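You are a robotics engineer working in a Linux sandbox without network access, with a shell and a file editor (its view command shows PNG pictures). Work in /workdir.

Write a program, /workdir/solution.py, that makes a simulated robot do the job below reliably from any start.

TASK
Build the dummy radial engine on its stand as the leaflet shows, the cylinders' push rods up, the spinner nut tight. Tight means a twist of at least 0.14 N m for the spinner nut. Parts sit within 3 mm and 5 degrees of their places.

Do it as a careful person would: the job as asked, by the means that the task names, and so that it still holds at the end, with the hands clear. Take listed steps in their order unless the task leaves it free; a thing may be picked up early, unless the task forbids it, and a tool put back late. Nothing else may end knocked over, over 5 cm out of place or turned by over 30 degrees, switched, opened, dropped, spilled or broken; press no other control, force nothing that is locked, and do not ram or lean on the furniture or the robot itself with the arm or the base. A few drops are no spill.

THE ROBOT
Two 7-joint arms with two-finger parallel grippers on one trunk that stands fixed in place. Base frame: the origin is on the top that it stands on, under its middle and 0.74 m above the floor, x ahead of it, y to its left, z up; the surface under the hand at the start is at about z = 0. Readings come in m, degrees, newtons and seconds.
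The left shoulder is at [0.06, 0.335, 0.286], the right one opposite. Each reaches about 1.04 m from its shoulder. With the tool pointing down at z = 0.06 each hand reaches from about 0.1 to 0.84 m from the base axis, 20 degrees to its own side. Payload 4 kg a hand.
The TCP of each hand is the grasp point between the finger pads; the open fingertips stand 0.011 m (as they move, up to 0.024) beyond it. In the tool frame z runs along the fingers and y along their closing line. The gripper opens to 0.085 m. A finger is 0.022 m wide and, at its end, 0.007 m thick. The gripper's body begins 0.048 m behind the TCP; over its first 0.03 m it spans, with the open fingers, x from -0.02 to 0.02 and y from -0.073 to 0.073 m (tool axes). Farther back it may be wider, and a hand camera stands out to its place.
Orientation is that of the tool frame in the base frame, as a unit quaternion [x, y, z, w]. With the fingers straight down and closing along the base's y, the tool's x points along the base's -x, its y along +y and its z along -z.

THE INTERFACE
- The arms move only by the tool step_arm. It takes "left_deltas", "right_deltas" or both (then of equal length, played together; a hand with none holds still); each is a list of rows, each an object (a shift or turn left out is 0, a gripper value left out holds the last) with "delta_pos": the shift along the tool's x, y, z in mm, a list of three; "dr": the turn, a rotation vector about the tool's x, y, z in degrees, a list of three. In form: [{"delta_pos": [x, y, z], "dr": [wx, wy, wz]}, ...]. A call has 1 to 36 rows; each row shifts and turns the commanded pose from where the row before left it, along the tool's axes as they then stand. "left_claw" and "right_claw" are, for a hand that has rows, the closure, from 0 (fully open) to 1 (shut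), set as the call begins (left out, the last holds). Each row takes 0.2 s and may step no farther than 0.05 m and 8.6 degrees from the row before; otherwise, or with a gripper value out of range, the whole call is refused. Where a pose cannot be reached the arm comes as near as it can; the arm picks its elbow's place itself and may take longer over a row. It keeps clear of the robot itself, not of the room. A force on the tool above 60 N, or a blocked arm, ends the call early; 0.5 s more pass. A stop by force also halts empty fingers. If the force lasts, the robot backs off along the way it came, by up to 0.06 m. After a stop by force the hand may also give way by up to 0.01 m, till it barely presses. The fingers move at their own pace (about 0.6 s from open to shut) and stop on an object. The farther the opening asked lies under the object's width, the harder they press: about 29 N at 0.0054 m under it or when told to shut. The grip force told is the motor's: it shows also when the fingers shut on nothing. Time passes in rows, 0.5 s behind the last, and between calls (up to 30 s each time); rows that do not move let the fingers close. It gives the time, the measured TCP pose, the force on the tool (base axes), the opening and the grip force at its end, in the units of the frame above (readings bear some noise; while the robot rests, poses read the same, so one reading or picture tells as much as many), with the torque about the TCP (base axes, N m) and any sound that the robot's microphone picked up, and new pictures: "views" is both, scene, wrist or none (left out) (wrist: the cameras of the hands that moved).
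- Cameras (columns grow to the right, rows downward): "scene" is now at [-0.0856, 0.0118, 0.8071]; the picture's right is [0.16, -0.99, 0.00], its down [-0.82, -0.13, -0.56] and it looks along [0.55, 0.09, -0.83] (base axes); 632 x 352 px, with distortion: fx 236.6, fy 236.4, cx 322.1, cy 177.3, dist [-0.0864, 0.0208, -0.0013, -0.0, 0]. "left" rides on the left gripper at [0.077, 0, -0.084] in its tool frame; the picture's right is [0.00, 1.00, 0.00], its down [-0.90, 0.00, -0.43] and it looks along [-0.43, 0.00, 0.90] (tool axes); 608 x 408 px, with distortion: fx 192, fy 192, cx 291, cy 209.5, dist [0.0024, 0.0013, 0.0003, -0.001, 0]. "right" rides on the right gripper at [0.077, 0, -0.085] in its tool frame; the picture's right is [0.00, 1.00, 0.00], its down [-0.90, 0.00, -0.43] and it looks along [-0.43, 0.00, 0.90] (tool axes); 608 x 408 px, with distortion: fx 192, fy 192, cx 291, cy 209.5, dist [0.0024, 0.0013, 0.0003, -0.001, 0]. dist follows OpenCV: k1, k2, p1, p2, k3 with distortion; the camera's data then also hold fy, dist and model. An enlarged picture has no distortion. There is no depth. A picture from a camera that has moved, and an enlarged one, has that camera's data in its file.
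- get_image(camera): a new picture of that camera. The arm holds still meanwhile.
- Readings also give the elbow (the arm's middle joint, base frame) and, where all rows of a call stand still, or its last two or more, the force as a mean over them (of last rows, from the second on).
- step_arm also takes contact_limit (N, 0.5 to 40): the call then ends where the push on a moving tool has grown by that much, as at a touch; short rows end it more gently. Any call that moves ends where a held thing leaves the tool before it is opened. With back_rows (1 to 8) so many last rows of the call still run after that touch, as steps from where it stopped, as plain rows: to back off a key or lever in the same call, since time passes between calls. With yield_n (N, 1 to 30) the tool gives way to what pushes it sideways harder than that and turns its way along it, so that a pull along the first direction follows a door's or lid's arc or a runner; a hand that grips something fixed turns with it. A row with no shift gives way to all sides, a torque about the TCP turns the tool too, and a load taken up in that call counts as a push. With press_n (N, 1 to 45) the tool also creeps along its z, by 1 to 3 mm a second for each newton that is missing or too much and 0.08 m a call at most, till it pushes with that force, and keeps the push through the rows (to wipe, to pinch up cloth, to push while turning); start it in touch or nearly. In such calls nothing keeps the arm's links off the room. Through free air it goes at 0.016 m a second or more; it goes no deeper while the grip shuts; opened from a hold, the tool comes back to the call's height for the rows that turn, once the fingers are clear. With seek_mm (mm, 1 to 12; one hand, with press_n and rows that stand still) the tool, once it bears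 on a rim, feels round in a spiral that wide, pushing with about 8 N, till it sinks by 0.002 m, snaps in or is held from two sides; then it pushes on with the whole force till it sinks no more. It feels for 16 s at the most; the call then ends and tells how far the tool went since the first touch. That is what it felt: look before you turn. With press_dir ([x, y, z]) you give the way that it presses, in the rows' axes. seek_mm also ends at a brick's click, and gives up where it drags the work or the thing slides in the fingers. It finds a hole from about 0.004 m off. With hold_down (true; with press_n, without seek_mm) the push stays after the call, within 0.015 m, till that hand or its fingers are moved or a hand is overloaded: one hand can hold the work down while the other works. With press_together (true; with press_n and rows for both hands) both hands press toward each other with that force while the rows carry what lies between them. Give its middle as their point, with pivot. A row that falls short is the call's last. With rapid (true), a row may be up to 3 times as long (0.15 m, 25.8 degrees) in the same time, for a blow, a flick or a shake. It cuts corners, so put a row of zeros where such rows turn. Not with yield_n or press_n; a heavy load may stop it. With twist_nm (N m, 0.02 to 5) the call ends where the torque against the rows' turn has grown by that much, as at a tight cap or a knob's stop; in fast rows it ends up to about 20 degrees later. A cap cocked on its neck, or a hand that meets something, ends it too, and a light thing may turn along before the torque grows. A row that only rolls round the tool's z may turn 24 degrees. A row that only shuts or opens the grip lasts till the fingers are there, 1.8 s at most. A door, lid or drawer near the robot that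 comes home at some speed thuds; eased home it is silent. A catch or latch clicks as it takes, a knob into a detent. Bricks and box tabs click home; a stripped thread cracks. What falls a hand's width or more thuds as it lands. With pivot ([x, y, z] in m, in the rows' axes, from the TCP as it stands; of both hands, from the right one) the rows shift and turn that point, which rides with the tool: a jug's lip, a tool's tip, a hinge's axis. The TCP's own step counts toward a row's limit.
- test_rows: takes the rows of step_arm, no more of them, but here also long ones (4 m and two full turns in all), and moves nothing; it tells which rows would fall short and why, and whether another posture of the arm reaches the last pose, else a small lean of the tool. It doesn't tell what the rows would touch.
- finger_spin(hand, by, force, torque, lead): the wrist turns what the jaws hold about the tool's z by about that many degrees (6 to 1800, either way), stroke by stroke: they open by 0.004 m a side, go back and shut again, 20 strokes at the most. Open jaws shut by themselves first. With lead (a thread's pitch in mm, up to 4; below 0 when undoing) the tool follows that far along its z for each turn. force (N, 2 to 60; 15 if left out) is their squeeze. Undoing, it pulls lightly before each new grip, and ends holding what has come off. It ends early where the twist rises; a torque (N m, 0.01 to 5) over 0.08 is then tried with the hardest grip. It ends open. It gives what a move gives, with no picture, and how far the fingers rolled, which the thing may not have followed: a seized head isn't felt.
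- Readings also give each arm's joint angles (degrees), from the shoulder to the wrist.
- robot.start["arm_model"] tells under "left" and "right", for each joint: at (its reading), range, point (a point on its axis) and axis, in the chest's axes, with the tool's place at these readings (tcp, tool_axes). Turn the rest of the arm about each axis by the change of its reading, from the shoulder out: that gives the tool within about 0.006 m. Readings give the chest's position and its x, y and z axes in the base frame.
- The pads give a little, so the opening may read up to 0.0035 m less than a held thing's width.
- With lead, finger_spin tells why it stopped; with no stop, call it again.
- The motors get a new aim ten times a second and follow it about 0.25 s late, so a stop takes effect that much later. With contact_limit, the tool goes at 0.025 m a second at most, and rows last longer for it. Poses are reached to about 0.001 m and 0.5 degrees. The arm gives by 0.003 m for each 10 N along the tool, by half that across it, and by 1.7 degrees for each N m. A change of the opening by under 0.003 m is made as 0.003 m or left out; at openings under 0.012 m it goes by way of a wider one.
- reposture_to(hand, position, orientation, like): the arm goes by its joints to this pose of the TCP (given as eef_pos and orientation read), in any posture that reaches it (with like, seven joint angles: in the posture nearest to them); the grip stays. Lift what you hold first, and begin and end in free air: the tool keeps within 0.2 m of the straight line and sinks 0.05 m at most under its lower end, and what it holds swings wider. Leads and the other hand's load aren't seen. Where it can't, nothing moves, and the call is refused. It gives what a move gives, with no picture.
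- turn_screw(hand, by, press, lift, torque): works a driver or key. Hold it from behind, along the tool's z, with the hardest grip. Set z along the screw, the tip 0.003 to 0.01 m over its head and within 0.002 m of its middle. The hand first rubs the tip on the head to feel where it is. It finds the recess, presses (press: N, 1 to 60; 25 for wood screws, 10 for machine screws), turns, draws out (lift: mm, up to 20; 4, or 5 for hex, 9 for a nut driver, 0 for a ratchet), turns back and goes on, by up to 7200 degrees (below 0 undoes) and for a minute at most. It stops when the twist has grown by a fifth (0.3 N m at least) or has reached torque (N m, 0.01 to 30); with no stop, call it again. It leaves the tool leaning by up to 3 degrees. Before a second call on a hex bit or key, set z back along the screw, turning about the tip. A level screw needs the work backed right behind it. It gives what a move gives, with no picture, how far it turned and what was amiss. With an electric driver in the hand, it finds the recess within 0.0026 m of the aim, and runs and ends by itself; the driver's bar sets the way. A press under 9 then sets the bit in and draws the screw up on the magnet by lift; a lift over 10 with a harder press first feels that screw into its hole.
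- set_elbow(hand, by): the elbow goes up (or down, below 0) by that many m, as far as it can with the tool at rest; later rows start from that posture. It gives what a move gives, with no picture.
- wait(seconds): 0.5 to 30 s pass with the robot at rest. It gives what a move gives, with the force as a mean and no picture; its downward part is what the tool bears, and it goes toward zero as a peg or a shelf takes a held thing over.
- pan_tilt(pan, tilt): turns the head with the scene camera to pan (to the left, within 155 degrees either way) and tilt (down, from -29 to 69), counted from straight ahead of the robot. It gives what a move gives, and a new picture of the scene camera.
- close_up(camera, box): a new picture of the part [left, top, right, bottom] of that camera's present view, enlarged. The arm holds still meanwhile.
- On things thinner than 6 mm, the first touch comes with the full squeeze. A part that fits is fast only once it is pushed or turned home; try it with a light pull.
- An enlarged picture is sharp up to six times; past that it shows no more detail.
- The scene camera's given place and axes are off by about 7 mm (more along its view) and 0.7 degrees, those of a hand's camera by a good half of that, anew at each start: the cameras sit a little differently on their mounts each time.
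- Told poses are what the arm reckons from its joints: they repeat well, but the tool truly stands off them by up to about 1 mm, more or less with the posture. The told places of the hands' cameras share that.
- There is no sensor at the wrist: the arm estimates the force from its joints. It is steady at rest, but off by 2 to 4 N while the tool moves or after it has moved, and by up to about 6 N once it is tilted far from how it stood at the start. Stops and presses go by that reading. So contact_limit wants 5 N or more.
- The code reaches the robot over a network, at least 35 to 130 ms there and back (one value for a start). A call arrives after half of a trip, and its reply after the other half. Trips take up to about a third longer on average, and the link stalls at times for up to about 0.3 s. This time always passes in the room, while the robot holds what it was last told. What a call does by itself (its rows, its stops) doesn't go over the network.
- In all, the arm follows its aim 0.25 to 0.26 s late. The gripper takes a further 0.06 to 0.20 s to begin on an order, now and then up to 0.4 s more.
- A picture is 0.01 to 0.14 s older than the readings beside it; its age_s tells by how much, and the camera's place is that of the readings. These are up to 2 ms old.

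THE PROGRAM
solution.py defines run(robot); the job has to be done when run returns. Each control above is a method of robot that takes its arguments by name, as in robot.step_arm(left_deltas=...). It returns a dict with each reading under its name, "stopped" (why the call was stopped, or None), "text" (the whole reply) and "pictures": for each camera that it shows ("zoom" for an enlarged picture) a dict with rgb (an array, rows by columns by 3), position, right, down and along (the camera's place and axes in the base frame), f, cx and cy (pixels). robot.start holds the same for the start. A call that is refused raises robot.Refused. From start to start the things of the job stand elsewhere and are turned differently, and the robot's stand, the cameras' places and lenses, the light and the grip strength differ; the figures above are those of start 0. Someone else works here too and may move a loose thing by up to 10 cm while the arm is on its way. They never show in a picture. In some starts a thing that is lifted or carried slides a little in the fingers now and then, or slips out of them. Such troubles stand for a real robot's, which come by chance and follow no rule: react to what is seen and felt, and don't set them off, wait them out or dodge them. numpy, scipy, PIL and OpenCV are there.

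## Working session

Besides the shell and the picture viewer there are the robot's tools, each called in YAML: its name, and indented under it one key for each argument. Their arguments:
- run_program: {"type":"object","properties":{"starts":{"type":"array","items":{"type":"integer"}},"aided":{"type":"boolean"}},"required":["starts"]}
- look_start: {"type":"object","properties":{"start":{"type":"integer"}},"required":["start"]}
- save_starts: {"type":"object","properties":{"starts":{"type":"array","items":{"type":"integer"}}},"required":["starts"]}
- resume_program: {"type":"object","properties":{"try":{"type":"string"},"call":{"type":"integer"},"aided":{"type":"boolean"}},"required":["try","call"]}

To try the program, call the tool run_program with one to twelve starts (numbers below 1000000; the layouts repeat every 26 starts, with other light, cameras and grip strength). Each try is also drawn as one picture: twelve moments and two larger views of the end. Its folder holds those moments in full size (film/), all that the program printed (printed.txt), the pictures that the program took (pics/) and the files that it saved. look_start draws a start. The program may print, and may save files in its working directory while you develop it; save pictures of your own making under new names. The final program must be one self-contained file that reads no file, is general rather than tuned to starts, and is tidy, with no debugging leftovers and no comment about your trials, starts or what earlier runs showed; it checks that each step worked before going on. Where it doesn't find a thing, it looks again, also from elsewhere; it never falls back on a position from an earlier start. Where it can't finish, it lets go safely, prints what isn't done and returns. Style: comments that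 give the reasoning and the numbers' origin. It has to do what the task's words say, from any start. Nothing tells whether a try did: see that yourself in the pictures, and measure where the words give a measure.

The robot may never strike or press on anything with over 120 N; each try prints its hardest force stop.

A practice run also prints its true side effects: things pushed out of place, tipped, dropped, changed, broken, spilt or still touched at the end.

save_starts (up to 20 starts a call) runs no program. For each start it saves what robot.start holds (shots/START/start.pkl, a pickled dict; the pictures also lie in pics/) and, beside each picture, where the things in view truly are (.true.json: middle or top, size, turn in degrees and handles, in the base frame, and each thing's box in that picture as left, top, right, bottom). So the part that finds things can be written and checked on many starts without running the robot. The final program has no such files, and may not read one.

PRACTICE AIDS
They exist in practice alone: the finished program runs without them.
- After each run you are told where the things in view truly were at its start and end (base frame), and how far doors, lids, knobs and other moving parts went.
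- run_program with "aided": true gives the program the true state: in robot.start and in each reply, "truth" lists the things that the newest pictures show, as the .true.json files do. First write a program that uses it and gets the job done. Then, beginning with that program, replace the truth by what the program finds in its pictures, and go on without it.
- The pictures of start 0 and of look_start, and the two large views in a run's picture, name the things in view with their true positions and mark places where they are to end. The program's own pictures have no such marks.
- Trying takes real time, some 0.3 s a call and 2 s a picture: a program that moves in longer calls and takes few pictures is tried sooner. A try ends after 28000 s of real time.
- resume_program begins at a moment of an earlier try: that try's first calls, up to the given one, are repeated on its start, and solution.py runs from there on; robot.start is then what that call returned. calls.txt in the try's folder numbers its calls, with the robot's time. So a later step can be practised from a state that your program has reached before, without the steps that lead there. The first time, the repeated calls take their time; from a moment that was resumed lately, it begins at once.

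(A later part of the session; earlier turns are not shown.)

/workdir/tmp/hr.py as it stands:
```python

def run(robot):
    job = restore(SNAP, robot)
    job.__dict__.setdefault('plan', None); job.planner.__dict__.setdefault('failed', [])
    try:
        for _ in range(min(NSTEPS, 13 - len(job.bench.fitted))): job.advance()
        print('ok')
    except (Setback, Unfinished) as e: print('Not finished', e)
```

```bash
cd /workdir && cat src/f_survey.py dev_common.py
```

```text
# ---------------------------------------------------------------- finding the stand, the table and the leaflet

def level_grid(height, cell=0.01, reach=1.3):
    """Points of a level plane all round the robot, as rows by columns by 3."""
    steps = np.arange(-reach, reach, cell)
    return np.stack([*np.meshgrid(steps, steps), np.full((len(steps),) * 2, height)], -1)


def find_plate(views):
    """The middle of a red disc of the plate's size that has the table's green around it."""
    grid = level_grid(PLATE_HEIGHT, 5 * MM)
    radius = norm(level_grid(0, 5 * MM, 0.1301), axis=2)
    plate = (radius > 0.045) & (radius < PLATE_RADIUS)
    around = (radius > PLATE_RADIUS) & (radius < 0.13)

    def share(colour, kernel):
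        seen = np.max([view.sample(view.colours[colour], grid) for view in views], axis=0)
        return cv2.filter2D(seen.astype(np.float32), -1, (kernel / kernel.sum()).astype(np.float32))

    merit = share('red', plate) * (0.5 + share('table', around)) - share('red', around)
    if merit.max() < 0.5:
        raise Setback('the stand is not in sight')
    return grid[np.unravel_index(merit.argmax(), merit.shape)]


def find_top(views):
    """Points of the green top, and the heading in which it is longest."""
    grid = level_grid(0)
    green = np.max([view.sample(view.colours['table'], grid) for view in views], axis=0).astype(np.uint8)
    green = cv2.morphologyEx(green, cv2.MORPH_OPEN, np.ones((5, 5), np.uint8))
    _, labels, stats, _ = cv2.connectedComponentsWithStats(green)
    points = grid[(stats[labels, cv2.CC_STAT_AREA] > 300) & (green > 0)]        # patches of 3 dm2 and more
    if len(points) < 3000:
        raise Setback('the table is not in sight')
    return points, min(np.arange(0, 180, 0.5), key=lambda turn: np.ptp(points @ about('z', turn)[:3, 1]))


def find_leaflet(view, hidden, plate, along):
    """The leaflet stands along the table, a hand's length or two from the stand, and faces it."""
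    mask = np.where(hidden, 0.5, ~view.colours['table'])
    found = []
    for facing in along, along + 180:
        for distance in 0.13, 0.25:
            pose = frame(plate * [1, 1, 0]) @ about('z', facing) @ shift(y=-distance)
            found += view.search(LEAFLET, [pose @ about('z', turn) for turn in range(-24, 25, 6)], 0.15, mask, 2)
    found = [better for _, pose in found
             for better in view.search(LEAFLET, [pose @ about('z', turn) for turn in range(-9, 10, 3)], 0.04, mask)]
    return max(found, key=lambda item: item[0], default=(0, None))


def room_in(cell, views):
    plate, (top, along) = find_plate(views), find_top(views)
    merit, leaflet = max((find_leaflet(view, cell.robot_in(view), plate, along) for view in views),
                         key=lambda item: item[0])
    log('leaflet', round(merit, 2))  # DEV
    if merit < 0.6:
        raise Setback('the leaflet is not in sight')
    table = about('z', along if about('z', along)[:3, 1] @ leaflet[:3, 1] < 0 else along + 180)
    local = apply(inv(table), top)[:, :2]
    bounds = np.array([local.min(0), local.max(0)])
    # The wall rises from the top's rear edge. The arms stand clear of it, which bounds the head's error.
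    bounds[1, 1] = max(bounds[1, 1], *(arm.chain.points[1] @ table[:3, 1] + 0.1 for arm in cell.arms))
    return Room(frame(plate) @ table @ about('z', 90), leaflet, table, bounds)


def survey_room(cell):
    """Look left and right of the arms; if that does not do, farther round and farther out as well."""
    views = [View(cell.head.lens)] + [cell.head.turn(pan, 62) for pan in (-40, 40)]
    with suppress(Setback):
        return room_in(cell, views)
    return room_in(cell, views + [cell.head.turn(pan, 45) for pan in (75, 25, -25, -75)])


# ---------------------------------------------------------------- finding the parts

class Thing:
    """A part, where it was last seen, how well the picture bore that out, and whether that is enough to go by."""

    def __init__(self, kind, pose, merit=0.0, sure=True):
        self.kind, self.pose, self.merit, self.sure = kind, pose, merit, sure

    @property
    def middle(self):
        return apply(self.pose, self.kind.shape.middle)

    @property
    def upright(self):
        return self.pose[2, 2] > 0.95


def blobs(view, mask, least_area=120 * MM ** 2):
    """The patches of a mask that are big enough for a part: (mask, place on the table, size)."""
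    closed = cv2.morphologyEx(mask.astype(np.uint8), cv2.MORPH_CLOSE, np.ones((3, 3), np.uint8))
    count, labels, stats, centres = cv2.connectedComponentsWithStats(closed)
    places, found = view.on_level(centres, 0.012), []
    thickness = cv2.distanceTransform(closed, cv2.DIST_L2, 3)
    for k in range(1, count):
        scale = view.scale(places[k])
        if stats[k, cv2.CC_STAT_AREA] > max(least_area * scale ** 2, 8) and thickness[labels == k].max() > 2.5 * MM * scale:
            found.append((labels == k, places[k], stats[k, 2:4].max() / scale))
    return found


def match(view, kind, rest, blob, place, reach):
    """The best fit of a part that rests so near a place: (how well it explains the blob, thing).

    A thing's merit adds up its edges' response, its silhouette's contrast and the share of edges
    that agree. True parts reach 1.6 to 2.5, other things about 1.4.
    """
    shape, on_peg = kind.shape, kind is WASHER and rest[2, 3] > 0.01
    mask = view.colours['blue'] if on_peg else ~view.colours['table']
    is_round = kind not in (CYLINDER, PROPELLER) and abs(rest[2, 2]) > 0.95
    turns = [0] if is_round else range(0, 180, 3) if kind is PROPELLER else range(0, 360, 10)
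    poses = [frame(place * [1, 1, 0]) @ about('z', turn) @ rest for turn in turns]
    fits = [(0, None)]
    for _, pose in view.search(shape, poses, reach, mask):
        pose, share = view.refine(shape, pose, (2, 2, 0, 0, 0, 0 if is_round else 5))
        body = view.silhouette(shape, pose) > 0
        explained = (body & blob).sum() / max(1, (mask & blob).sum())
        if explained > 0.2 and view.colours[kind.colour][body].sum() > 0.3 * view.standing_out(shape, pose).sum():
            fits += [(merit + share + min(explained, 0.9) - 0.2 * on_peg, Thing(kind, pose, merit + share))
                     for merit, _ in view.search(shape, [pose], 0, mask)]
    return max(fits, key=lambda fit: fit[0])


def identify(view, blob, kinds, hint=None):
    """The part and the pose that best explain a blob; None if nothing fits. hint: a thing seen there before."""
    fits = [(0, None)]
    if hint and view.silhouette(hint.kind.shape, hint.pose)[blob].any():
        score, thing = match(view, hint.kind, frame(hint.middle * [-1, -1, 0]) @ hint.pose, blob, hint.middle, 0.01)
        # Where two looks agree, a poor view will do: from low down the flat faces mirror the table.
        if thing and hint.sure and norm(thing.middle - hint.middle) < 6 * MM:
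            score, thing.merit = score + 0.35, thing.merit + 0.2
        fits.append((score, thing))
    for usual in True, False:
        for kind in kinds:
            colour = view.colours[kind.colour] & blob
            patches = blobs(view, colour, 80 * MM ** 2)
            if not patches or colour.sum() < 0.25 * blob.sum() * (kind is not WASHER):
                continue
            v, u = np.nonzero(colour)
            place, size = view.on_level([u.mean(), v.mean()], 0.012), max(patch[2] for patch in patches)
            reach = np.clip(abs(size / 2 - kind.shape.radius) + 6 * MM, 8 * MM + kind.shape.radius / 5, 0.05)
            for rest in kind.rests[:kind.usual] if usual else kind.rests[kind.usual:]:
                score, thing = match(view, kind, rest, blob, place, reach)
                # A part lies in an unusual way only after a fall, so that has to fit clearly better.
                fits.append((score - 0.15 * (not usual), thing))
        if max(fit[0] for fit in fits) > 2.9:
            break
    RIVALS[:] = [(f[1].kind.name[:3], float(round(f[0], 2))) for f in sorted(fits, key=lambda item: -item[0])[:3] if f[1]]  # DEV
    thing = max(fits, key=lambda fit: fit[0])[1]
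    return thing if thing and thing.merit > 1.5 else None


def grown(mask, pixels):
    return cv2.dilate(mask.astype(np.uint8), np.ones((2 * int(pixels) + 3,) * 2, np.uint8)) > 0


class Bench:
    """What lies on the table and what sits on the engine."""

    def __init__(self, cell):
        self.cell, self.room = cell, cell.room
        self.things, self.fitted = [], []
        self.peg = []               # the (shape, pose) of the washer's holder, once it has been seen
        self.strangers = []         # the (place, outline) of blobs that no part explains

    @property
    def due(self):
        return STEPS[len(self.fitted)]

    def loose(self, kind):
        return [thing for thing in self.things if thing.kind is kind and thing.sure]

    def complete(self):
        """Whether all parts that are still to be fitted have been found."""
        rest = STEPS[len(self.fitted):]
        return all(len(self.loose(kind)) >= rest.count(kind) for kind in rest)

    def engine(self):
        return [(STAND, self.room.stand)] + [(part.kind.shape, part.pose) for part in self.fitted]

    def engine_shape(self):
        local = inv(self.room.stand)
        return Shape([apply(local @ pose, solid) for shape, pose in self.engine() for solid in shape.solids],
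                     spacing=2.5 * MM)

    def obstacles(self, but=None):
        """Points on all that the hand must not touch."""
        items = [(thing.kind.shape, thing.pose) for thing in self.things if thing is not but]
        items += self.engine() + [(FOOT, self.room.stand)] + self.peg
        return np.vstack([apply(pose, shape.cloud) for shape, pose in items])

    def open_table(self, view):
        """The mask of the table's top as far as nothing but loose parts can hide it."""
        pixels = np.stack(np.meshgrid(*map(np.arange, view.size)), -1)
        green = view.colours['table'] & (self.room.inside_table(view.on_level(pixels, 0)) > -0.03)
        green, top = cv2.morphologyEx(green.astype(np.uint8), cv2.MORPH_OPEN, np.ones((5, 5), np.uint8)), view.blank()
        if green.any():
            cv2.fillConvexPoly(top, cv2.convexHull(cv2.findNonZero(green)), 1)
        hidden = grown(top == 0, 1) | self.cell.robot_in(view)
        for shape, pose in self.engine() + [(FOOT, self.room.stand), (LEAFLET, self.room.leaflet)]:
            hidden |= grown(view.silhouette(shape, pose), (8 if shape is LEAFLET else 3) * MM * view.scale(pose[:3, 3]))
        return ~hidden

    def unexplained(self, view, open_table):
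        """Blobs on the table that no known thing accounts for."""
        known = view.blank() > 0
        for shape, pose in self.peg:
            known |= grown(view.silhouette(shape, pose), 2) & ~view.colours['blue']
        for thing in self.things:
            known |= grown(view.silhouette(thing.kind.shape, thing.pose), 4 * MM * view.scale(thing.middle))
        return [blob for blob in blobs(view, open_table & ~view.colours['table'] & ~known) if blob[2] < 0.3]

    def survey(self, camera, around, radius, again=None):
        """Bring the things near a point up to date: forget those that are gone, identify what is new.

        again: a known thing that is to be made out anew.
        """
        whole = camera.look()
        open_table = self.open_table(whole)
        for thing in [thing for thing in self.things if norm(thing.middle - around) < radius]:
            body = whole.standing_out(thing.kind.shape, thing.pose) > 0
            bare = (body & open_table & whole.colours['table']).sum() > 0.45 * body.sum()
            if thing is again or bare and whole.tool is not None:
                self.things.remove(thing)
                if thing is not again: log('gone', thing.kind.name, thing.middle.round(3))  # DEV
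        queue = sorted((blob[1:] for blob in self.unexplained(whole, open_table) if norm(blob[1] - around) < radius),
                       key=lambda blob: norm(blob[0] - around))
        log_survey(self, whole, open_table, queue)  # DEV
        while queue:
            place, size = queue.pop(0)
            view = camera.look(place, max(0.16, 2 * size, 0.6 * norm(place - whole.eye)))
            self.read(view, place, around, radius, again)
            queue = [blob for blob in queue if not view.frames(*blob)]

    def read(self, view, target, around, radius, hint):
        """Identify the new blobs in a close-up; one of parts that touch falls apart in a second round."""
        open_table, tried = self.open_table(view), []
        view.screens.append((PLATE, self.room.stand))
        while fresh := [blob for blob in self.unexplained(view, open_table) if norm(blob[1] - around) < radius
                        and (view.frames(*blob[1:]) or norm(blob[1] - target) < 0.03)
                        and all(norm(blob[1] - place) > 5 * MM for place in tried)]:
            blob, place, _ = min(fresh, key=lambda blob: norm(blob[1] - target))
            tried.append(place)
            thing = identify(view, blob, dict.fromkeys(STEPS[len(self.fitted):]), hint)
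            log_found(view, blob, thing, hint)  # DEV
            self.strangers = [old for old in self.strangers if norm(old[0] - place) > 0.03]
            if thing is None:
                self.strangers.append((place, view.on_level(np.argwhere(blob)[::10, ::-1], 0.012)))
                continue
            # Only a hand's camera is exact. A part may pass for another with a merit up to 1.9, or 2.2 if half hidden.
            aimed_at = hint is not None and norm(thing.middle - hint.middle) < 0.03
            half_hidden = (grown(blob, 0) & ~open_table).any()
            thing.sure = view.tool is not None and (thing.merit > (2.2 if half_hidden else 1.9) or aimed_at)
            same = [old for old in self.things if norm(old.middle - thing.middle) < 0.024]
            if thing.sure or not any(old.sure for old in same):
                self.things = [old for old in self.things if old not in same] + [thing]
            if thing.sure and thing.kind is WASHER and thing.pose[2, 3] > 0.01:
                self.peg = [(PEG, frame(thing.pose[:3, 3] * [1, 1, 0]))]

    def refine_leaflet(self, view):
        """A calibrated hand camera places the leaflet better than the head does."""
        mask = np.where(self.cell.robot_in(view), 0.5, ~view.colours['table'])
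        poses = [self.room.leaflet @ about('z', turn) for turn in range(-4, 5)]
        for merit, pose in view.search(LEAFLET, poses, 0.04, mask, keep=1):
            log('leaflet', round(merit, 2), fmt(inv(self.room.leaflet) @ pose))  # DEV
            if merit > 0.9:
                self.room.leaflet = pose

# ---- DEV
import pickle, json
np.set_printoptions(suppress=True, linewidth=160)
COUNT = [0]
def show(view, items, tag, scale=2):
    im = cv2.resize(view.rgb[..., ::-1], None, fx=scale, fy=scale, interpolation=cv2.INTER_CUBIC)
    for k, (shape, pose) in enumerate(items):
        _, px, _ = view.expected_edges(shape, pose)
        for u, v in (px + 0.5) * scale - 0.5:
            cv2.circle(im, (int(round(u * 16)), int(round(v * 16))), 14, [(0, 255, 255), (255, 0, 255), (255, 255, 0)][k % 3], -1, cv2.LINE_AA, 4)
    COUNT[0] += 1
    cv2.imwrite(f'v{COUNT[0]:03d}_{tag}.jpg', im)
def fmt(p):
    s = step_of(p); return f'[{(s[:3]/MM).round(2)} {(s[3:]/DEG).round(2)}]'
def st(arm, tag=''):
    r = arm.cell.reading
    log(f'{tag} z={arm.pose[2,3]/MM:.1f} off={fmt(inv(arm.aim)@arm.pose)} F={arm.force} w={arm.opening/MM:.1f} stop={r["stopped"]}')
def room1():
    return Room(shift(.4506, .2067, .043) @ about('z', -90), shift(.474, -.072, 0) @ about('z', 7) @ shift(y=.0965),
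                about('z', 180), [(-1.2, -0.44), (0.3, 0.45)])
def log(*a): print(f'{NOW[0]:.0f}', *a, file=open('log.txt', 'a'))
NOW = [0]; TRUTH = []
MOUNT0 = frame((.077, 0, -.085), Rotation.from_matrix(np.array([[0, 1, 0], [-.9026, 0, -.4305], [-.4305, 0, .9026]]).T).as_matrix())
def log_bias(arm, view):
    T = view.tool
    open('bias.txt', 'a').write(f'{arm.side} {arm.aim[:3,3].round(3)} cam-aim {((T-arm.aim)[:3,3]/MM).round(2)} read-aim {((arm.pose-arm.aim)[:3,3]/MM).round(2)} rot {(step_of(inv(arm.aim)@T)[3:]/DEG).round(2)}\n')
NAMES = dict(zip(('finned cylinder', 'crankcase cover', 'ignition ring', 'drive hub', 'wooden propeller', 'propeller washer', 'spinner nut'), list(dict.fromkeys(STEPS))))
def true_things(k):
    import glob
    T = {}
    for f in glob.glob(f'/workdir/shots/{k % 26}/pics/*.true.json'):
        for t in json.load(open(f))['things']: T[(t['name'], tuple(t['centre']))] = t
    out = []
    for t in T.values():
        kind = NAMES.get(t['name'])
        if kind:
            p = about('z', t['yaw']) @ kind.rests[0]
            out.append(Thing(kind, frame(np.r_[t['centre'][:2] - apply(p, kind.shape.middle)[:2], 0]) @ p))
    return out, [t for t in T.values() if t['name'] == 'leaflet'][0]

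def keep(tag, name, view, pose, **more):
    COUNT[0] += 1
    pickle.dump(dict(tag=tag, name=name, png=cv2.imencode('.png', view.rgb)[1], f=view.f, centre=view.centre, pose=view.pose, tool=getattr(view, 'tool', None),
                     screens=[(s.solids, p) for s, p in view.screens], guess=pose, **more), open(f'k{COUNT[0]:03d}_{tag}.pkl', 'wb'))
def kept(path):
    d = pickle.load(open(path, 'rb')); P = d['pose']
    v = View(dict(rgb=cv2.imdecode(d['png'], 1), f=d['f'], cx=d['centre'][0], cy=d['centre'][1], position=P[:3, 3], right=P[:3, 0], down=P[:3, 1], along=P[:3, 2]))
    v.tool, v.screens = d['tool'], [(Shape(s), p) for s, p in d['screens']]
    d['kind'] = {k.name: k for k in STEPS}.get(d['name'])
    return v, d
def resumed(robot, k):
    now = robot.start
    class Fake: start = {**pickle.load(open(f'/workdir/shots/{k}/start.pkl', 'rb')), **{a: b for a, b in now.items() if a != 'pictures'}}
    cell = Cell(Fake); cell.robot = robot
    return cell
def extra(r):
    return {k: v for k, v in r.items() if not k.startswith(('left_', 'right_', 'chest', 'head', 'text', 'pictures'))}
def six(a): return nudge(np.array(a) * np.repeat([MM, DEG], 3))
RIVALS = []

SHARES = []
def log_share(s): SHARES.append(float(round(s, 2)))
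def log_bias(arm, view): pass
def truth_near(kind, p):
    c = [t for t in TRUTH if kind is None or NAMES.get(t['name']) is kind]
    if not c: return ''
    t = min(c, key=lambda t: norm(np.array(t['centre']) - p))
    return f"truth {t['name'][:8]} d={((p - t['centre']) / MM).round(1)} yaw {t['yaw']} tilt {t['tilt']}"
def log_survey(bench, view, open_table, queue):
    im = view.rgb[..., ::-1].copy(); im[~open_table] //= 2
    for t in bench.things:
        for u in view.expected_edges(t.kind.shape, t.pose)[1][::3]: cv2.circle(im, tuple(np.clip(u, -999, 999).round().astype(int)), 0, (255, 255, 0), -1)
    for p, s in queue: cv2.circle(im, tuple(view.project(p).round().astype(int)), int(s * view.scale(p) / 2) + 3, (0, 255, 255), 1)
    COUNT[0] += 1; cv2.imwrite(f'v{COUNT[0]:03d}_survey.jpg', im); log('survey', COUNT[0], len(queue))
def log_found(view, blob, thing, hint=None):
    keep('found', thing.kind.name if thing else None, view, thing.pose if thing else None, blob=cv2.imencode('.png', blob.astype(np.uint8))[1], truth=list(TRUTH), hint=hint and (hint.kind.name, hint.pose, hint.sure))
    at = thing.middle if thing else view.on_level(np.argwhere(blob).mean(0)[::-1], .012)
    log('found', COUNT[0], thing and f'{thing.kind.name} yaw {heading(thing.pose[:3, 0]):.0f} up {thing.pose[2,2]:.2f} m {thing.merit:.2f}', at.round(3), RIVALS, truth_near(None, at))
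def log_plan(p): log('PLAN', p.thing.kind.name, p.arm.side, p.thing.middle.round(3), *(('span', round(p.grasp.span/MM), 'leans', np.round(p.grasp.leans), 'open', round(p.opening/MM), 'cost', round(p.cost), 'fetch' * p.fetch, 'drawn' * (len(p.way) > 3)) if p.grasp else ('DRAG', (p.way[2] - p.way[1])[:2, 3].round(3))))
def log_held(arm, view, expected, pose, merit):
    keep('held', arm.load.name, view, expected, truth=list(TRUTH), fit=pose)
    log('held', COUNT[0], arm.load.name, round(merit, 2), fmt(inv(view.tool @ frame(arm.held[:3, 3])) @ pose @ frame(rotation=arm.held[:3, :3].T)), f'w={arm.opening/MM:.1f}', truth_near(arm.load, apply(pose, arm.load.shape.middle)))
def log_fitted(view, part, pose, share):
    show(view, [(part.kind.shape, pose)], 'fitted', 1)
    log('FITTED', COUNT[0], part.kind.name, round(share, 2), fmt(inv(part.pose) @ pose), truth_near(part.kind, part.middle))
_call = Cell.call
def call(self, tool, **a):
    r = _call(self, tool, **a); NOW[0] = r.get('t', NOW[0])
    if NOW[0] > 1350: raise RuntimeError('dev cutoff')
    if r.get('truth') and r.get('pictures'): TRUTH[:] = r['truth']['things'] if isinstance(r['truth'], dict) else r['truth']
    if r.get('stopped') and 'contact_limit' not in a or 'sound' in r and r['sound']: log('!', tool, r.get('stopped'), r.get('sound'), [(a.aim[:3, 3].round(3), a.pose[:3, 3].round(3), round(a.opening, 3), a.load.name) for a in self.arms if a.load])
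    return r
Cell.call = call
_print = print
def print(*a, **k):
    if 'file' not in k and 'NOW' in globals() and NOW[0]: log('PRINT', *a)
    _print(*a, **k)
# ---- snapshots
import sys, io
CALLS = [0]
_consts = lambda: {**{'K' + k.name: k for k in STEPS}, **{'S' + k.name: k.shape for k in STEPS}, 'PEG': PEG, 'STAND': STAND}
class _P(pickle.Pickler):
    def persistent_id(self, o):
        if o is ROBOT[0]: return 'robot'
        if isinstance(o, (Kind, Shape)): return next((n for n, v in _consts().items() if v is o), None)
        if isinstance(o, (Job, Cell, Arm, Head, Bench, Planner, Room, Thing, Plan, Grasp, Chain)): return None
    def reducer_override(self, o):
        if isinstance(o, type) and o.__name__ in ('Job', 'Cell', 'Arm', 'Head', 'Bench', 'Planner', 'Room', 'Thing', 'Plan', 'Grasp', 'Chain', 'Shape'):
            return eval, ('__import__("builtins")._CLS["%s"]' % o.__name__,)
        return NotImplemented
class _U(pickle.Unpickler):
    def persistent_load(self, n): return ROBOT[0] if n == 'robot' else _consts()[n]
ROBOT = [object()]
def snapshot(job):
    ROBOT[0] = job.cell.robot
    try:
        with open(f's{CALLS[0]:03d}.pkl', 'wb') as f: _P(f).dump(job)
    except Exception as e: log('snapshot failed', repr(e))
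def restore(path, robot=None):
    import builtins
    builtins._CLS = globals()
    class Dead: Refused = ValueError
    ROBOT[0] = robot or Dead
    job = _U(open(path, 'rb')).load()
    NOW[0] = job.cell.reading['t']
    if robot: job.cell.reading.update({a: b for a, b in robot.start.items() if a != 'arm_model'})
    return job
_call2 = Cell.call
def call2(self, tool, **a):
    try: r = _call2(self, tool, **a)
    except Setback:
        if tool == 'reposture_to': log('REFUSED', a['hand'], self.reading[a['hand'] + '_joint angles'], np.round(a['like'], 1).tolist(), 'other', self.reading[{'left': 'right', 'right': 'left'}[a['hand']] + '_joint angles'])
        raise
    CALLS[0] += 1
    return r
Cell.call = call2
```

```bash
cd /workdir && cat src/c_view.py; cat rs.sh lg.sh edit.py; ls
```

```text
# ---------------------------------------------------------------- pictures

TABLE_TINT = np.array([-0.29, -0.22])       # the green top's log(R/G), log(B/G) in white light


def matrix_of(picture):
    return np.array([[picture['f'], 0, picture['cx']], [0, picture['f'], picture['cy']], [0, 0, 1]])


class View:
    """One picture, free of distortion, with its camera's pose (x right, y down, z along)."""

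    def __init__(self, picture, offset=np.zeros(3), correction=np.eye(4)):
        self.rgb, self.f = np.ascontiguousarray(picture['rgb']), picture['f']
        self.centre = np.array([picture['cx'], picture['cy']])
        if picture.get('dist') is not None:
            self.rgb = cv2.undistort(self.rgb, matrix_of(picture), np.asarray(picture['dist'], float))
        axes = np.column_stack([picture['right'], picture['down'], picture['along']])
        self.told = frame(picture['position'], Rotation.from_matrix(axes).as_matrix())
        self.pose = frame(offset) @ self.told @ correction
        self.size = np.array(self.rgb.shape[1::-1])
        self.screens = []           # (shape, pose) of things that may stand in front of others
        self.tool = None            # the pose of the hand that carries the camera

    @property
    def eye(self):
        return self.pose[:3, 3]

    def project(self, points):
        local = apply(inv(self.pose), points)
        return local[..., :2] / np.maximum(local[..., 2:], 0.01) * self.f + self.centre

    def on_level(self, pixels, height):
        """Where the pixels' rays meet a level plane."""
        flat = (np.asarray(pixels, float) - self.centre) / self.f
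        rays = np.concatenate([flat, np.ones_like(flat[..., :1])], -1) @ self.pose[:3, :3].T
        return self.eye + rays * (height - self.eye[2]) / np.minimum(rays[..., 2:], -1e-3)

    def scale(self, point):
        """Pixels per m at a point."""
        return self.f / max(apply(inv(self.pose), point)[2], 0.01)

    def shows(self, points, margin=0):
        pixels = self.project(points)
        return ((pixels >= margin) & (pixels <= self.size - 1 - margin)).all(-1)

    def frames(self, place, size):
        """Whether a thing of this size is wholly in the picture."""
        return self.shows(place, (size / 2 + 5 * MM) * self.scale(place))

    def sample(self, image, points):
        """An image's values where points appear; 0 outside the picture."""
        u, v = np.moveaxis(np.clip(self.project(points).round(), 0, self.size - 1).astype(int), -1, 0)
        return image[v, u] * self.shows(points)

    def blank(self):
        return np.zeros(self.rgb.shape[:2], np.uint8)

    def hulls(self, clouds):
        """The mask of the convex hulls of some sets of points, cut off 10 mm in front of the camera."""
        mask = self.blank()
        for points in clouds:
            depth = apply(inv(self.pose), points)[:, 2] - 0.01
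            front, rear = depth > 0, depth <= 0
            share = depth[front, None, None] / (depth[front, None, None] - depth[rear, None])
            cuts = points[front, None] + share * (points[rear] - points[front, None])
            if front.any():
                pixels = self.project(np.vstack([points[front], cuts.reshape(-1, 3)]))
                cv2.fillConvexPoly(mask, cv2.convexHull(np.clip(pixels, -30000, 30000).round().astype(np.int32)), 1)
        return mask

    def silhouette(self, shape, pose):
        return self.hulls(apply(pose, solid) for solid in shape.solids)

    def standing_out(self, shape, pose):
        """Where a shape differs from the table. Polished faces that throw the line of sight downward mirror it."""
        if not shape.polished:
            return self.silhouette(shape, pose)
        hull, sight = shape.hulls[0], apply(pose, shape.middle) - self.eye
        normals = hull.equations[:, :3] @ pose[:3, :3].T
        rise = (sight[2] - 2 * (normals @ sight) * normals[:, 2]) / norm(sight)
        bright = (normals @ sight < 0) & (rise > -0.2)         # what is flatter passes over the table's edge
        return self.hulls([apply(pose, hull.points[hull.simplices[bright].ravel()])] if bright.any() else [])

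    def balls(self, centres, radii):
        """The mask of spheres, each drawn as the hull of points on it."""
        ball = lathe((0, -1), (0.7, -0.7), (1, 0), (0.7, 0.7), (0, 1), sides=12) / MM
        return self.hulls(centre + radius * ball for centre, radius in zip(centres, radii)
                          if apply(inv(self.pose), centre)[2] > radius + 0.01)

    # ---- colours

    @cached_property
    def colours(self):
        """Masks by colour. Tints are taken against the table's, which cancels the light's cast."""
        logs = np.log(cv2.GaussianBlur(self.rgb.astype(np.float32), (0, 0), 1.2) + 4)
        tint = logs[..., ::2] - logs[..., 1:2]
        # A cast trades red for blue; whatever it is, the green top has less of the two together than all else.
        table, table_tint = (tint.sum(2) < -0.25) & (np.ptp(tint, axis=2) < 0.5), TABLE_TINT
        for spread in (0.12, 0.08, 0.15):
            if table.mean() > 0.03:
                table_tint = np.median(tint[table], axis=0)
            table = norm(tint - table_tint, axis=2) < spread
        red, blue = np.moveaxis(tint - table_tint + TABLE_TINT, 2, 0)
        if table.any():                     # shadows keep 0.35 of the table's light, fins less
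            light = logs[..., 1] - np.median(logs[..., 1][table])
            table &= (light > np.log(0.35)) & (light < np.log(2))
        return {'table': table,
                'grey': ~table & (np.abs(red) < 0.3) & (blue > -0.4) & (blue < 0.3),
                'gold': (blue < -0.75) & (blue < -0.55 - 0.75 * red),
                'wood': (red > 0.2) & (blue < -0.2) & (blue < 0.05 - 0.55 * red) & (blue > -0.55 - 0.75 * red),
                'blue': (blue > 0.35) & (red < -0.3),
                'red': (red > 0.5) & (blue > -0.35)}

    # ---- edges

    @cached_property
    def soft(self):
        """Smoothed, with the darks lifted so that edges in shadow count as well."""
        return cv2.GaussianBlur(np.sqrt(self.rgb.astype(np.float32) * 255), (0, 0), 1.0)

    def expected_edges(self, shape, pose):
        """A shape's visible edge points, their pixels and the edges' normals in the picture."""
        points, tangents = shape.edges_seen(apply(inv(pose), self.eye))
        for screen, where in self.screens:
            free = ~screen.hides(apply(inv(where), self.eye), apply(inv(where) @ pose, points))
            points, tangents = points[free], tangents[free]
        pixels = self.project(apply(pose, points))
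        along = self.project(apply(pose, points + 0.1 * MM * tangents)) - pixels
        return points, pixels, along[:, ::-1] * [-1, 1] / (norm(along, axis=1)[:, None] + 1e-12)

    def nearest_edges(self, pixels, normals, reach):
        """How far along each normal the likeliest edge lies (pixels; nan where there is none)."""
        steps = np.arange(-reach - 1, reach + 1.01, 0.5)
        line = pixels[:, None] + normals[:, None] * steps[:, None]
        aside = normals[:, None, ::-1] * [1, -1]
        profile = sum(cv2.remap(self.soft, (line + k * aside).astype(np.float32), None, cv2.INTER_LINEAR,
                                borderMode=cv2.BORDER_REPLICATE) for k in (-2, 0, 2)) / 3
        slope = norm(profile[:, 2:] - profile[:, :-2], axis=2)
        before, here, after, steps = slope[:, :-2], slope[:, 1:-1], slope[:, 2:], steps[2:-2]
        peaks = (here >= before) & (here > after) & (here > 2)      # grain stays under 2 levels a pixel
        merit = peaks * np.sqrt(here) * np.exp(-(steps / reach) ** 2)
        best = np.arange(len(merit)), merit.argmax(1)
        fine = 0.25 * (before - after)[best] / np.minimum((before - 2 * here + after)[best], -1e-6)
        return np.where(merit[best] > 0, steps[best[1]] + fine, np.nan)

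    def refine(self, shape, pose, leeway, axes=np.eye(4), reaches=(6, 4, 3, 3)):
        """Pull a shape's pose onto the picture's edges; also gives the share of edges that agree.

        leeway: how far it may be off along the x, y, z of axes (mm) and about them (degrees).
        """
        leeway = np.maximum(leeway, 1e-4) * np.repeat([MM, DEG], 3)
        pivot = frame(apply(pose, shape.middle), axes[:3, :3])
        local, step, share = inv(pivot) @ pose, np.zeros(6), 0.0
        for reach in reaches:
            points, pixels, normals = self.expected_edges(shape, pivot @ nudge(step) @ local)
            inside = ((pixels > 2) & (pixels < self.size - 3)).all(1)
            if inside.sum() < 20:
                return pose, 0.0
            points, pixels, normals = apply(local, points[inside]), pixels[inside], normals[inside]
            gap = np.nan_to_num(self.nearest_edges(pixels, normals, reach), nan=1e3)
            slopes = np.column_stack([
                ((self.project(apply(pivot @ nudge(step + 1e-6 * unit), points)) - pixels) * normals).sum(1)
                for unit in np.eye(6)]) / 1e-6
            change = np.zeros(6)
            for _ in range(4):      # neighbouring points err alike, so each counts for a ninth
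                weights = 1 / (1 + ((gap - slopes @ change) / max(1, reach / 3)) ** 2) ** 2 / 9
                change = np.linalg.solve(slopes.T @ (slopes * weights[:, None]) + np.diag(leeway ** -2),
                                         slopes.T @ (weights * gap) - step / leeway ** 2)
            step += change
            share = np.mean(np.abs(gap - slopes @ change) < 1.5)
        return pivot @ nudge(step) @ local, share

    def patch(self, point, radius):
        """The part of the picture around a point, at 0.7 mm a pixel or coarser, which is enough for searching."""
        pixel, half = self.project(point), radius * self.scale(point)
        low = np.clip(pixel - half, 0, self.size - 16).astype(int)
        high = np.clip(pixel + half, low + 16, self.size).astype(int)
        factor = min(1.0, 1 / (0.7 * MM * self.scale(point)))
        patch = View.__new__(View)
        patch.cut = lambda image: cv2.resize(image[low[1]:high[1], low[0]:high[0]], None, fx=factor, fy=factor,
                                             interpolation=cv2.INTER_AREA)
        patch.rgb, patch.f, patch.centre = patch.cut(self.rgb), self.f * factor, (self.centre - low + 0.5) * factor - 0.5
        patch.pose, patch.screens, patch.size = self.pose, self.screens, np.array(patch.rgb.shape[1::-1])
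        return patch

    @cached_property
    def edge_maps(self):
        """For eight directions of the normal: how well each pixel passes for such an edge."""
        dx, dy = (cv2.Sobel(self.soft, cv2.CV_32F, k, 1 - k) / 8 for k in (1, 0))
        whole = (dx ** 2 + dy ** 2).sum(2) + 1e-6
        maps = []
        for a in np.arange(8) * np.pi / 8:
            across = ((dx * np.cos(a) + dy * np.sin(a)) ** 2).sum(2)
            maps.append((across / whole) ** 2 * np.sqrt(whole) / (np.sqrt(whole) + 6))
        return np.array(maps, np.float32)

    def search(self, shape, poses, reach, mask=None, keep=3):
        """Slide each pose level by up to reach; the best few as (merit, pose), best first.

        The merit is the edges' mean response and, with a mask, how much more of the silhouette
        it fills than of a band around it.
        """
        middle = apply(poses[0], shape.middle)
        patch = self.patch(middle, 1.3 * (shape.radius + reach) + 5 * MM)
        span = int(reach * patch.scale(middle)) + 1
        band = max(2, int(3 * MM * patch.scale(middle)))
        maps = np.pad(patch.edge_maps, ((0, 0), (span, span), (span, span)))
        windows = np.lib.stride_tricks.sliding_window_view(maps, (2 * span + 1,) * 2, axis=(1, 2))
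        if mask is not None:
            mask = np.pad(patch.cut(mask.astype(np.float32)), span)
        found = []
        for pose in poses:
            _, pixels, normals = patch.expected_edges(shape, pose)
            inside = ((pixels >= 0) & (pixels <= patch.size - 1)).all(1)
            if inside.sum() < max(20, len(inside) / 3):
                continue
            some = np.flatnonzero(inside)[::max(1, inside.sum() // 150)]
            u, v = pixels[some].round().astype(int).T
            bins = np.round(np.arctan2(normals[some, 1], normals[some, 0]) * 8 / np.pi).astype(int) % 8
            merit = windows[bins, v, u].mean(0)
            if mask is not None and (body := patch.standing_out(shape, pose)).any():
                grown = cv2.dilate(body, np.ones((2 * band + 1,) * 2, np.uint8))
                x, y, w, h = cv2.boundingRect(grown)
                weights = body / body.sum() - (grown - body) / max(1, (grown - body).sum())
                merit = merit + cv2.matchTemplate(mask[y:y + h + 2 * span, x:x + w + 2 * span],
                                                  weights[y:y + h, x:x + w].astype(np.float32), cv2.TM_CCORR)
            row, column = np.unravel_index(merit.argmax(), merit.shape)
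            middle = apply(pose, shape.middle)
            moved = patch.on_level(patch.project(middle) + [column - span, row - span], middle[2])
            found.append((float(merit.max()), frame(moved - middle) @ pose))
        return sorted(found, key=lambda item: -item[0])[:keep]
#!/bin/bash
# rs.sh RUN call nsteps : build a resume hook
(echo; echo "SNAP='/workdir/runs/$1/s$(printf %03d $2).pkl'; NSTEPS=$3"; cat tmp/hr.py; [ -n "$4" ] && cat $4) > tmp/h.py; ./build.sh tmp/h.py
#!/bin/bash
# lg.sh run from to
awk -v a=${2:-0} -v b=${3:-99999} '$1>=a && $1<=b' runs/$1/log.txt | sed -E "s/\('//g; s/', /:/g; s/\),//g; s/\)\]/]/; s/  +/ /g; s/stop=stopped in row.*/stop=touch/; s/truth //; s/\[ /[/g" | cut -c1-${W:-190}
def sub(path, *pairs):
    s=open('/workdir/src/'+path).read()
    for a,b in zip(pairs[::2],pairs[1::2]):
        if isinstance(a,tuple):
            assert s.count(a[0])==1,(path,a[0],s.count(a[0]))
            i=s.index(a[0]); j=s.index(a[1],i) if a[1] else len(s); s=s[:i]+b+s[j:]
        else:
            assert s.count(a)==1,(path,a,s.count(a))
            s=s.replace(a,b)
    open('/workdir/src/'+path,'w').write(s)
build.sh
dev_a.py
dev_b.py
dev_c.py
dev_common.py
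dev_d.py
dev_e.py
dims.py
edit.py
h1.py
h2.py
kin.py
lg.sh
lib0.py
log.txt
mkset.py
mont.py
ov.py
ovk.py
pics
pt.py
rs.sh
runs
shapes0.py
shots
showbad.py
sol.py
solution.py
src
start0
t_cal.py
t_held.py
t_held2.py
t_id.py
t_id2.py
t_id3.py
t_kin.py
t_mount.py
t_nut.py
t_plan.py
t_prop.py
t_room.py
t_room2.py
t_tint.py
tmp
vis0.py
```

```bash
cd /workdir && ls runs | tail -30; ls runs/033_start22 | head -80; W=170 ./lg.sh 033_start22 | tail -30; cat t_plan.py
```

```text
027_start41
027_start7
028_start1
028_start18
028_start3
028_start4
028_start41
028_start45
028_start5
028_start54
028_start6
028_start64
028_start7
028_start8
029_start6
030_start6
031_start4
032_start1
033_start10
033_start11
033_start13
033_start14
033_start16
033_start20
033_start21
033_start22
033_start23
033_start24
033_start25
033_start9
calls.txt
film
film.png
k002_found.pkl
k003_found.pkl
k004_found.pkl
k005_found.pkl
k006_found.pkl
k007_found.pkl
k008_found.pkl
k009_found.pkl
k010_found.pkl
k011_found.pkl
k012_found.pkl
k013_found.pkl
k014_found.pkl
k016_found.pkl
k018_found.pkl
k019_found.pkl
k020_found.pkl
k022_found.pkl
k024_found.pkl
k026_found.pkl
k027_held.pkl
k030_found.pkl
k032_found.pkl
k033_held.pkl
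k036_found.pkl
k038_found.pkl
k039_held.pkl
k042_found.pkl
k044_found.pkl
k046_found.pkl
k048_found.pkl
k050_found.pkl
k052_found.pkl
k053_held.pkl
k056_found.pkl
k058_found.pkl
k059_held.pkl
k062_found.pkl
k064_found.pkl
k065_held.pkl
k068_found.pkl
k070_found.pkl
k074_found.pkl
k075_found.pkl
k076_found.pkl
k077_found.pkl
k078_found.pkl
k079_found.pkl
k083_found.pkl
k084_found.pkl
k085_found.pkl
k086_found.pkl
k087_found.pkl
k088_found.pkl
k089_found.pkl
log.txt
pics
printed.txt
s046.pkl
s068.pkl
s093.pkl
s119.pkl
s131.pkl
s167.pkl
s193.pkl
s220.pkl
solution.py
v001_survey.jpg
v015_survey.jpg
v017_survey.jpg
v021_survey.jpg
v023_survey.jpg
v025_survey.jpg
v028_fitted.jpg
v029_survey.jpg
v031_survey.jpg
v034_fitted.jpg
354 shut z=28.7 off=[[0.31 0.04 0.07] [-0.01 0.26 0.01]] F=[1.5 -1.1 1.3] w=25.6 stop=None
360 held 65 cylinder 1.39 [[-0.55 0.04 -0.46] [-0.02 -0.17 0.17]] w=25.6 finned c d=[0.1 -0.1 0.1] yaw -39.0 tilt 1
366 depth [[-0.32 -0.28 0.53] [-0.09 0.02 -0.28]] [1.1 -0.5 1.5] True
369 FITTED 66 cylinder 0.82 [[-0.29 -0.44 0.19] [-0.23 -0.16 -0. ]] finned c d=[0.5 0.7 0.3] yaw -39.0 tilt 0
370 PLAN cylinder left [0.458 0.05 0.015] span 63 leans [-0.] open 79 cost 100 fetch 
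379 survey 67 1
379 found 68 cylinder yaw 12 up 1.00 m 2.19 [0.458 0.049 0.015] [cyl:3.24 cyl:2.86 cov:1.85] finned c d=[0.4 -0.6 0.4] yaw 12.0 tilt 0
385 survey 69 1
385 found 70 None [0.968 -0.006 0.012] [] leaflet d=[478.3 87.5 -121. ] yaw -178.0 tilt 0
392 head 0.54 [-19.5 -10.6 0. ]
392 survey 71 2
399 survey 72 0
405 survey 73 5
405 found 74 None [0.97 0.013 0.012] [] finned c d=[511.9 -37. -3. ] yaw 12.0 tilt 0
405 found 75 None [1.068 -0.129 0.012] [cov:1.68 cyl:1.47 cyl:1.44] finned c d=[609.6 -179.3 -3. ] yaw 12.0 tilt 0
405 found 76 None [1.075 0.042 0.012] [] finned c d=[616.9 -8.5 -3. ] yaw 12.0 tilt 0
405 found 77 None [1.159 0.088 0.012] [dri:2.35 spi:2.24 spi:2.15] finned c d=[701.4 37.7 -3. ] yaw 12.0 tilt 0
405 found 78 None [1.249 0.081 0.012] [] finned c d=[791.4 30.9 -3. ] yaw 12.0 tilt 0
405 found 79 drive hub yaw -0 up 1.00 m 1.60 [1.159 0.087 0.006] [dri:2.5 spi:2.3 spi:2.25] finned c d=[700.8 37.1 -9. ] yaw 12.0 tilt 0
414 survey 80 0
425 survey 81 0
430 survey 82 7
430 found 83 None [0.967 -0.023 0.012] [] long win d=[-0.7 20. -5. ] yaw 180.0 tilt 0
430 found 84 None [1.071 0.051 0.012] [] long win d=[103.4 94.1 -5. ] yaw 180.0 tilt 0
430 found 85 None [1.068 -0.126 0.012] [cov:1.58 cov:1.5 cyl:1.45] long win d=[99.6 -82.8 -5. ] yaw 180.0 tilt 0
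430 found 86 None [1.236 -0.116 0.012] [cyl:1.35 cyl:1.31 cov:1.3] wing str d=[166.2 -160.7 -38. ] yaw -180.0 tilt 0
430 found 87 None [1.067 -0.126 0.012] [cov:1.51 cov:1.49 cyl:1.34] long win d=[99.1 -82.8 -5. ] yaw 180.0 tilt 0
430 found 88 None [1.171 -0.348 0.012] [cov:1.24 cov:1.0] long win d=[203.4 -305.3 -5. ] yaw 180.0 tilt 0
430 found 89 None [1.248 0.083 0.012] [] wing str d=[178.3 38.5 -38. ] yaw -180.0 tilt 0
430 PRINT Not finished: no cylinder can be found and reached. Still to be fitted: cylinder, cover, ignition ring, drive hub, propeller, washer, spinner nut.
import pickle, time, sys
from sol import *
import sol; sol.log=lambda *a:None
ST=pickle.load(open('/workdir/tmp/stands.pkl','rb'))
def setup(k):
    class R:
        Refused=ValueError
        start=pickle.load(open(f'/workdir/shots/{k}/start.pkl','rb'))
    cell=Cell(R); p,table,bounds=ST[k]
    things,lf=true_things(k)
    cell.room=Room(frame(p-[.002,0,0])@about('z',round(heading(table[:3,1])/5)*5),frame(np.r_[lf['centre'][:2],0])@about('z',lf['yaw']+180)@shift(y=.0965),table,bounds)
    for arm in cell.arms:
        def tt(goals,arm=arm):
            goals=np.array(goals)
            cell.reading[arm.side+'_joint angles']=np.degrees(goals[0]); T=arm.chain.forward(goals[:1])[0][0]
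            cell.reading[arm.side+'_eef_pos']=T[:3,3]; cell.reading[arm.side+'_orientation']=Rotation.from_matrix(T[:3,:3]).as_quat(); arm.aim=T
        arm.travel_to=tt; arm.park(); cell.reading[arm.side+'_gripper_width']=.04
    b=Bench(cell); b.things=things
    for t in things:
        t.merit=2
        if t.kind is WASHER: b.peg=[(PEG,frame(t.pose[:3,3]*[1,1,0]))]
    return cell,b,Planner(b)
if __name__=='__main__':
  for k in map(int,sys.argv[1:]):
    cell,b,pl=setup(k); out=[]; t0=time.time(); tm=0
    for n in range(40):
        if len(b.fitted)==13: break
        kind=b.due
        t=time.time(); p=pl.clear_rim() or pl.plan([x for x in b.things if x.kind is kind]); tm=max(tm,time.time()-t)
        if p is None:
            bad=[x for x in b.things if x.kind is kind]
            out.append(f'NONE:{kind.name}{[x.middle.round(2).tolist()[:2] for x in bad]}'); b.things.remove(bad[0]); b.fitted.append(Thing(kind,pl.seats(kind)[0])); continue
        g=p.grasp; kind=p.thing.kind
        if g is None: out.append(f'DRAG{kind.name[:4]}{(p.way[2]-p.way[1])[:2,3].round(2).tolist()}{p.arm is pl.builder}')
        elif p.fetch or abs(g.leans[0])>1 or p.opening-g.span<.01: out.append(f"{kind.name[:4]}{'' if p.arm is pl.builder else '(H)'}{g.leans[0]:+.0f}{'F'*p.fetch}{'' if g.rights else 'L'}{'!'*bool(p.opening-g.span<.01)}{'d'*(len(p.way)>3)}")
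        if not p.fetch:
            b.things.remove(p.thing); b.fitted.append(Thing(kind,p.goal[0]))
            if kind is PROPELLER: cell.room.posts.append((0.118, 0.125))
        else: p.thing.pose=p.goal[0]
    print(k,' '.join(out),f'[{time.time()-t0:.0f}s max {tm:.0f}]',flush=True)
```

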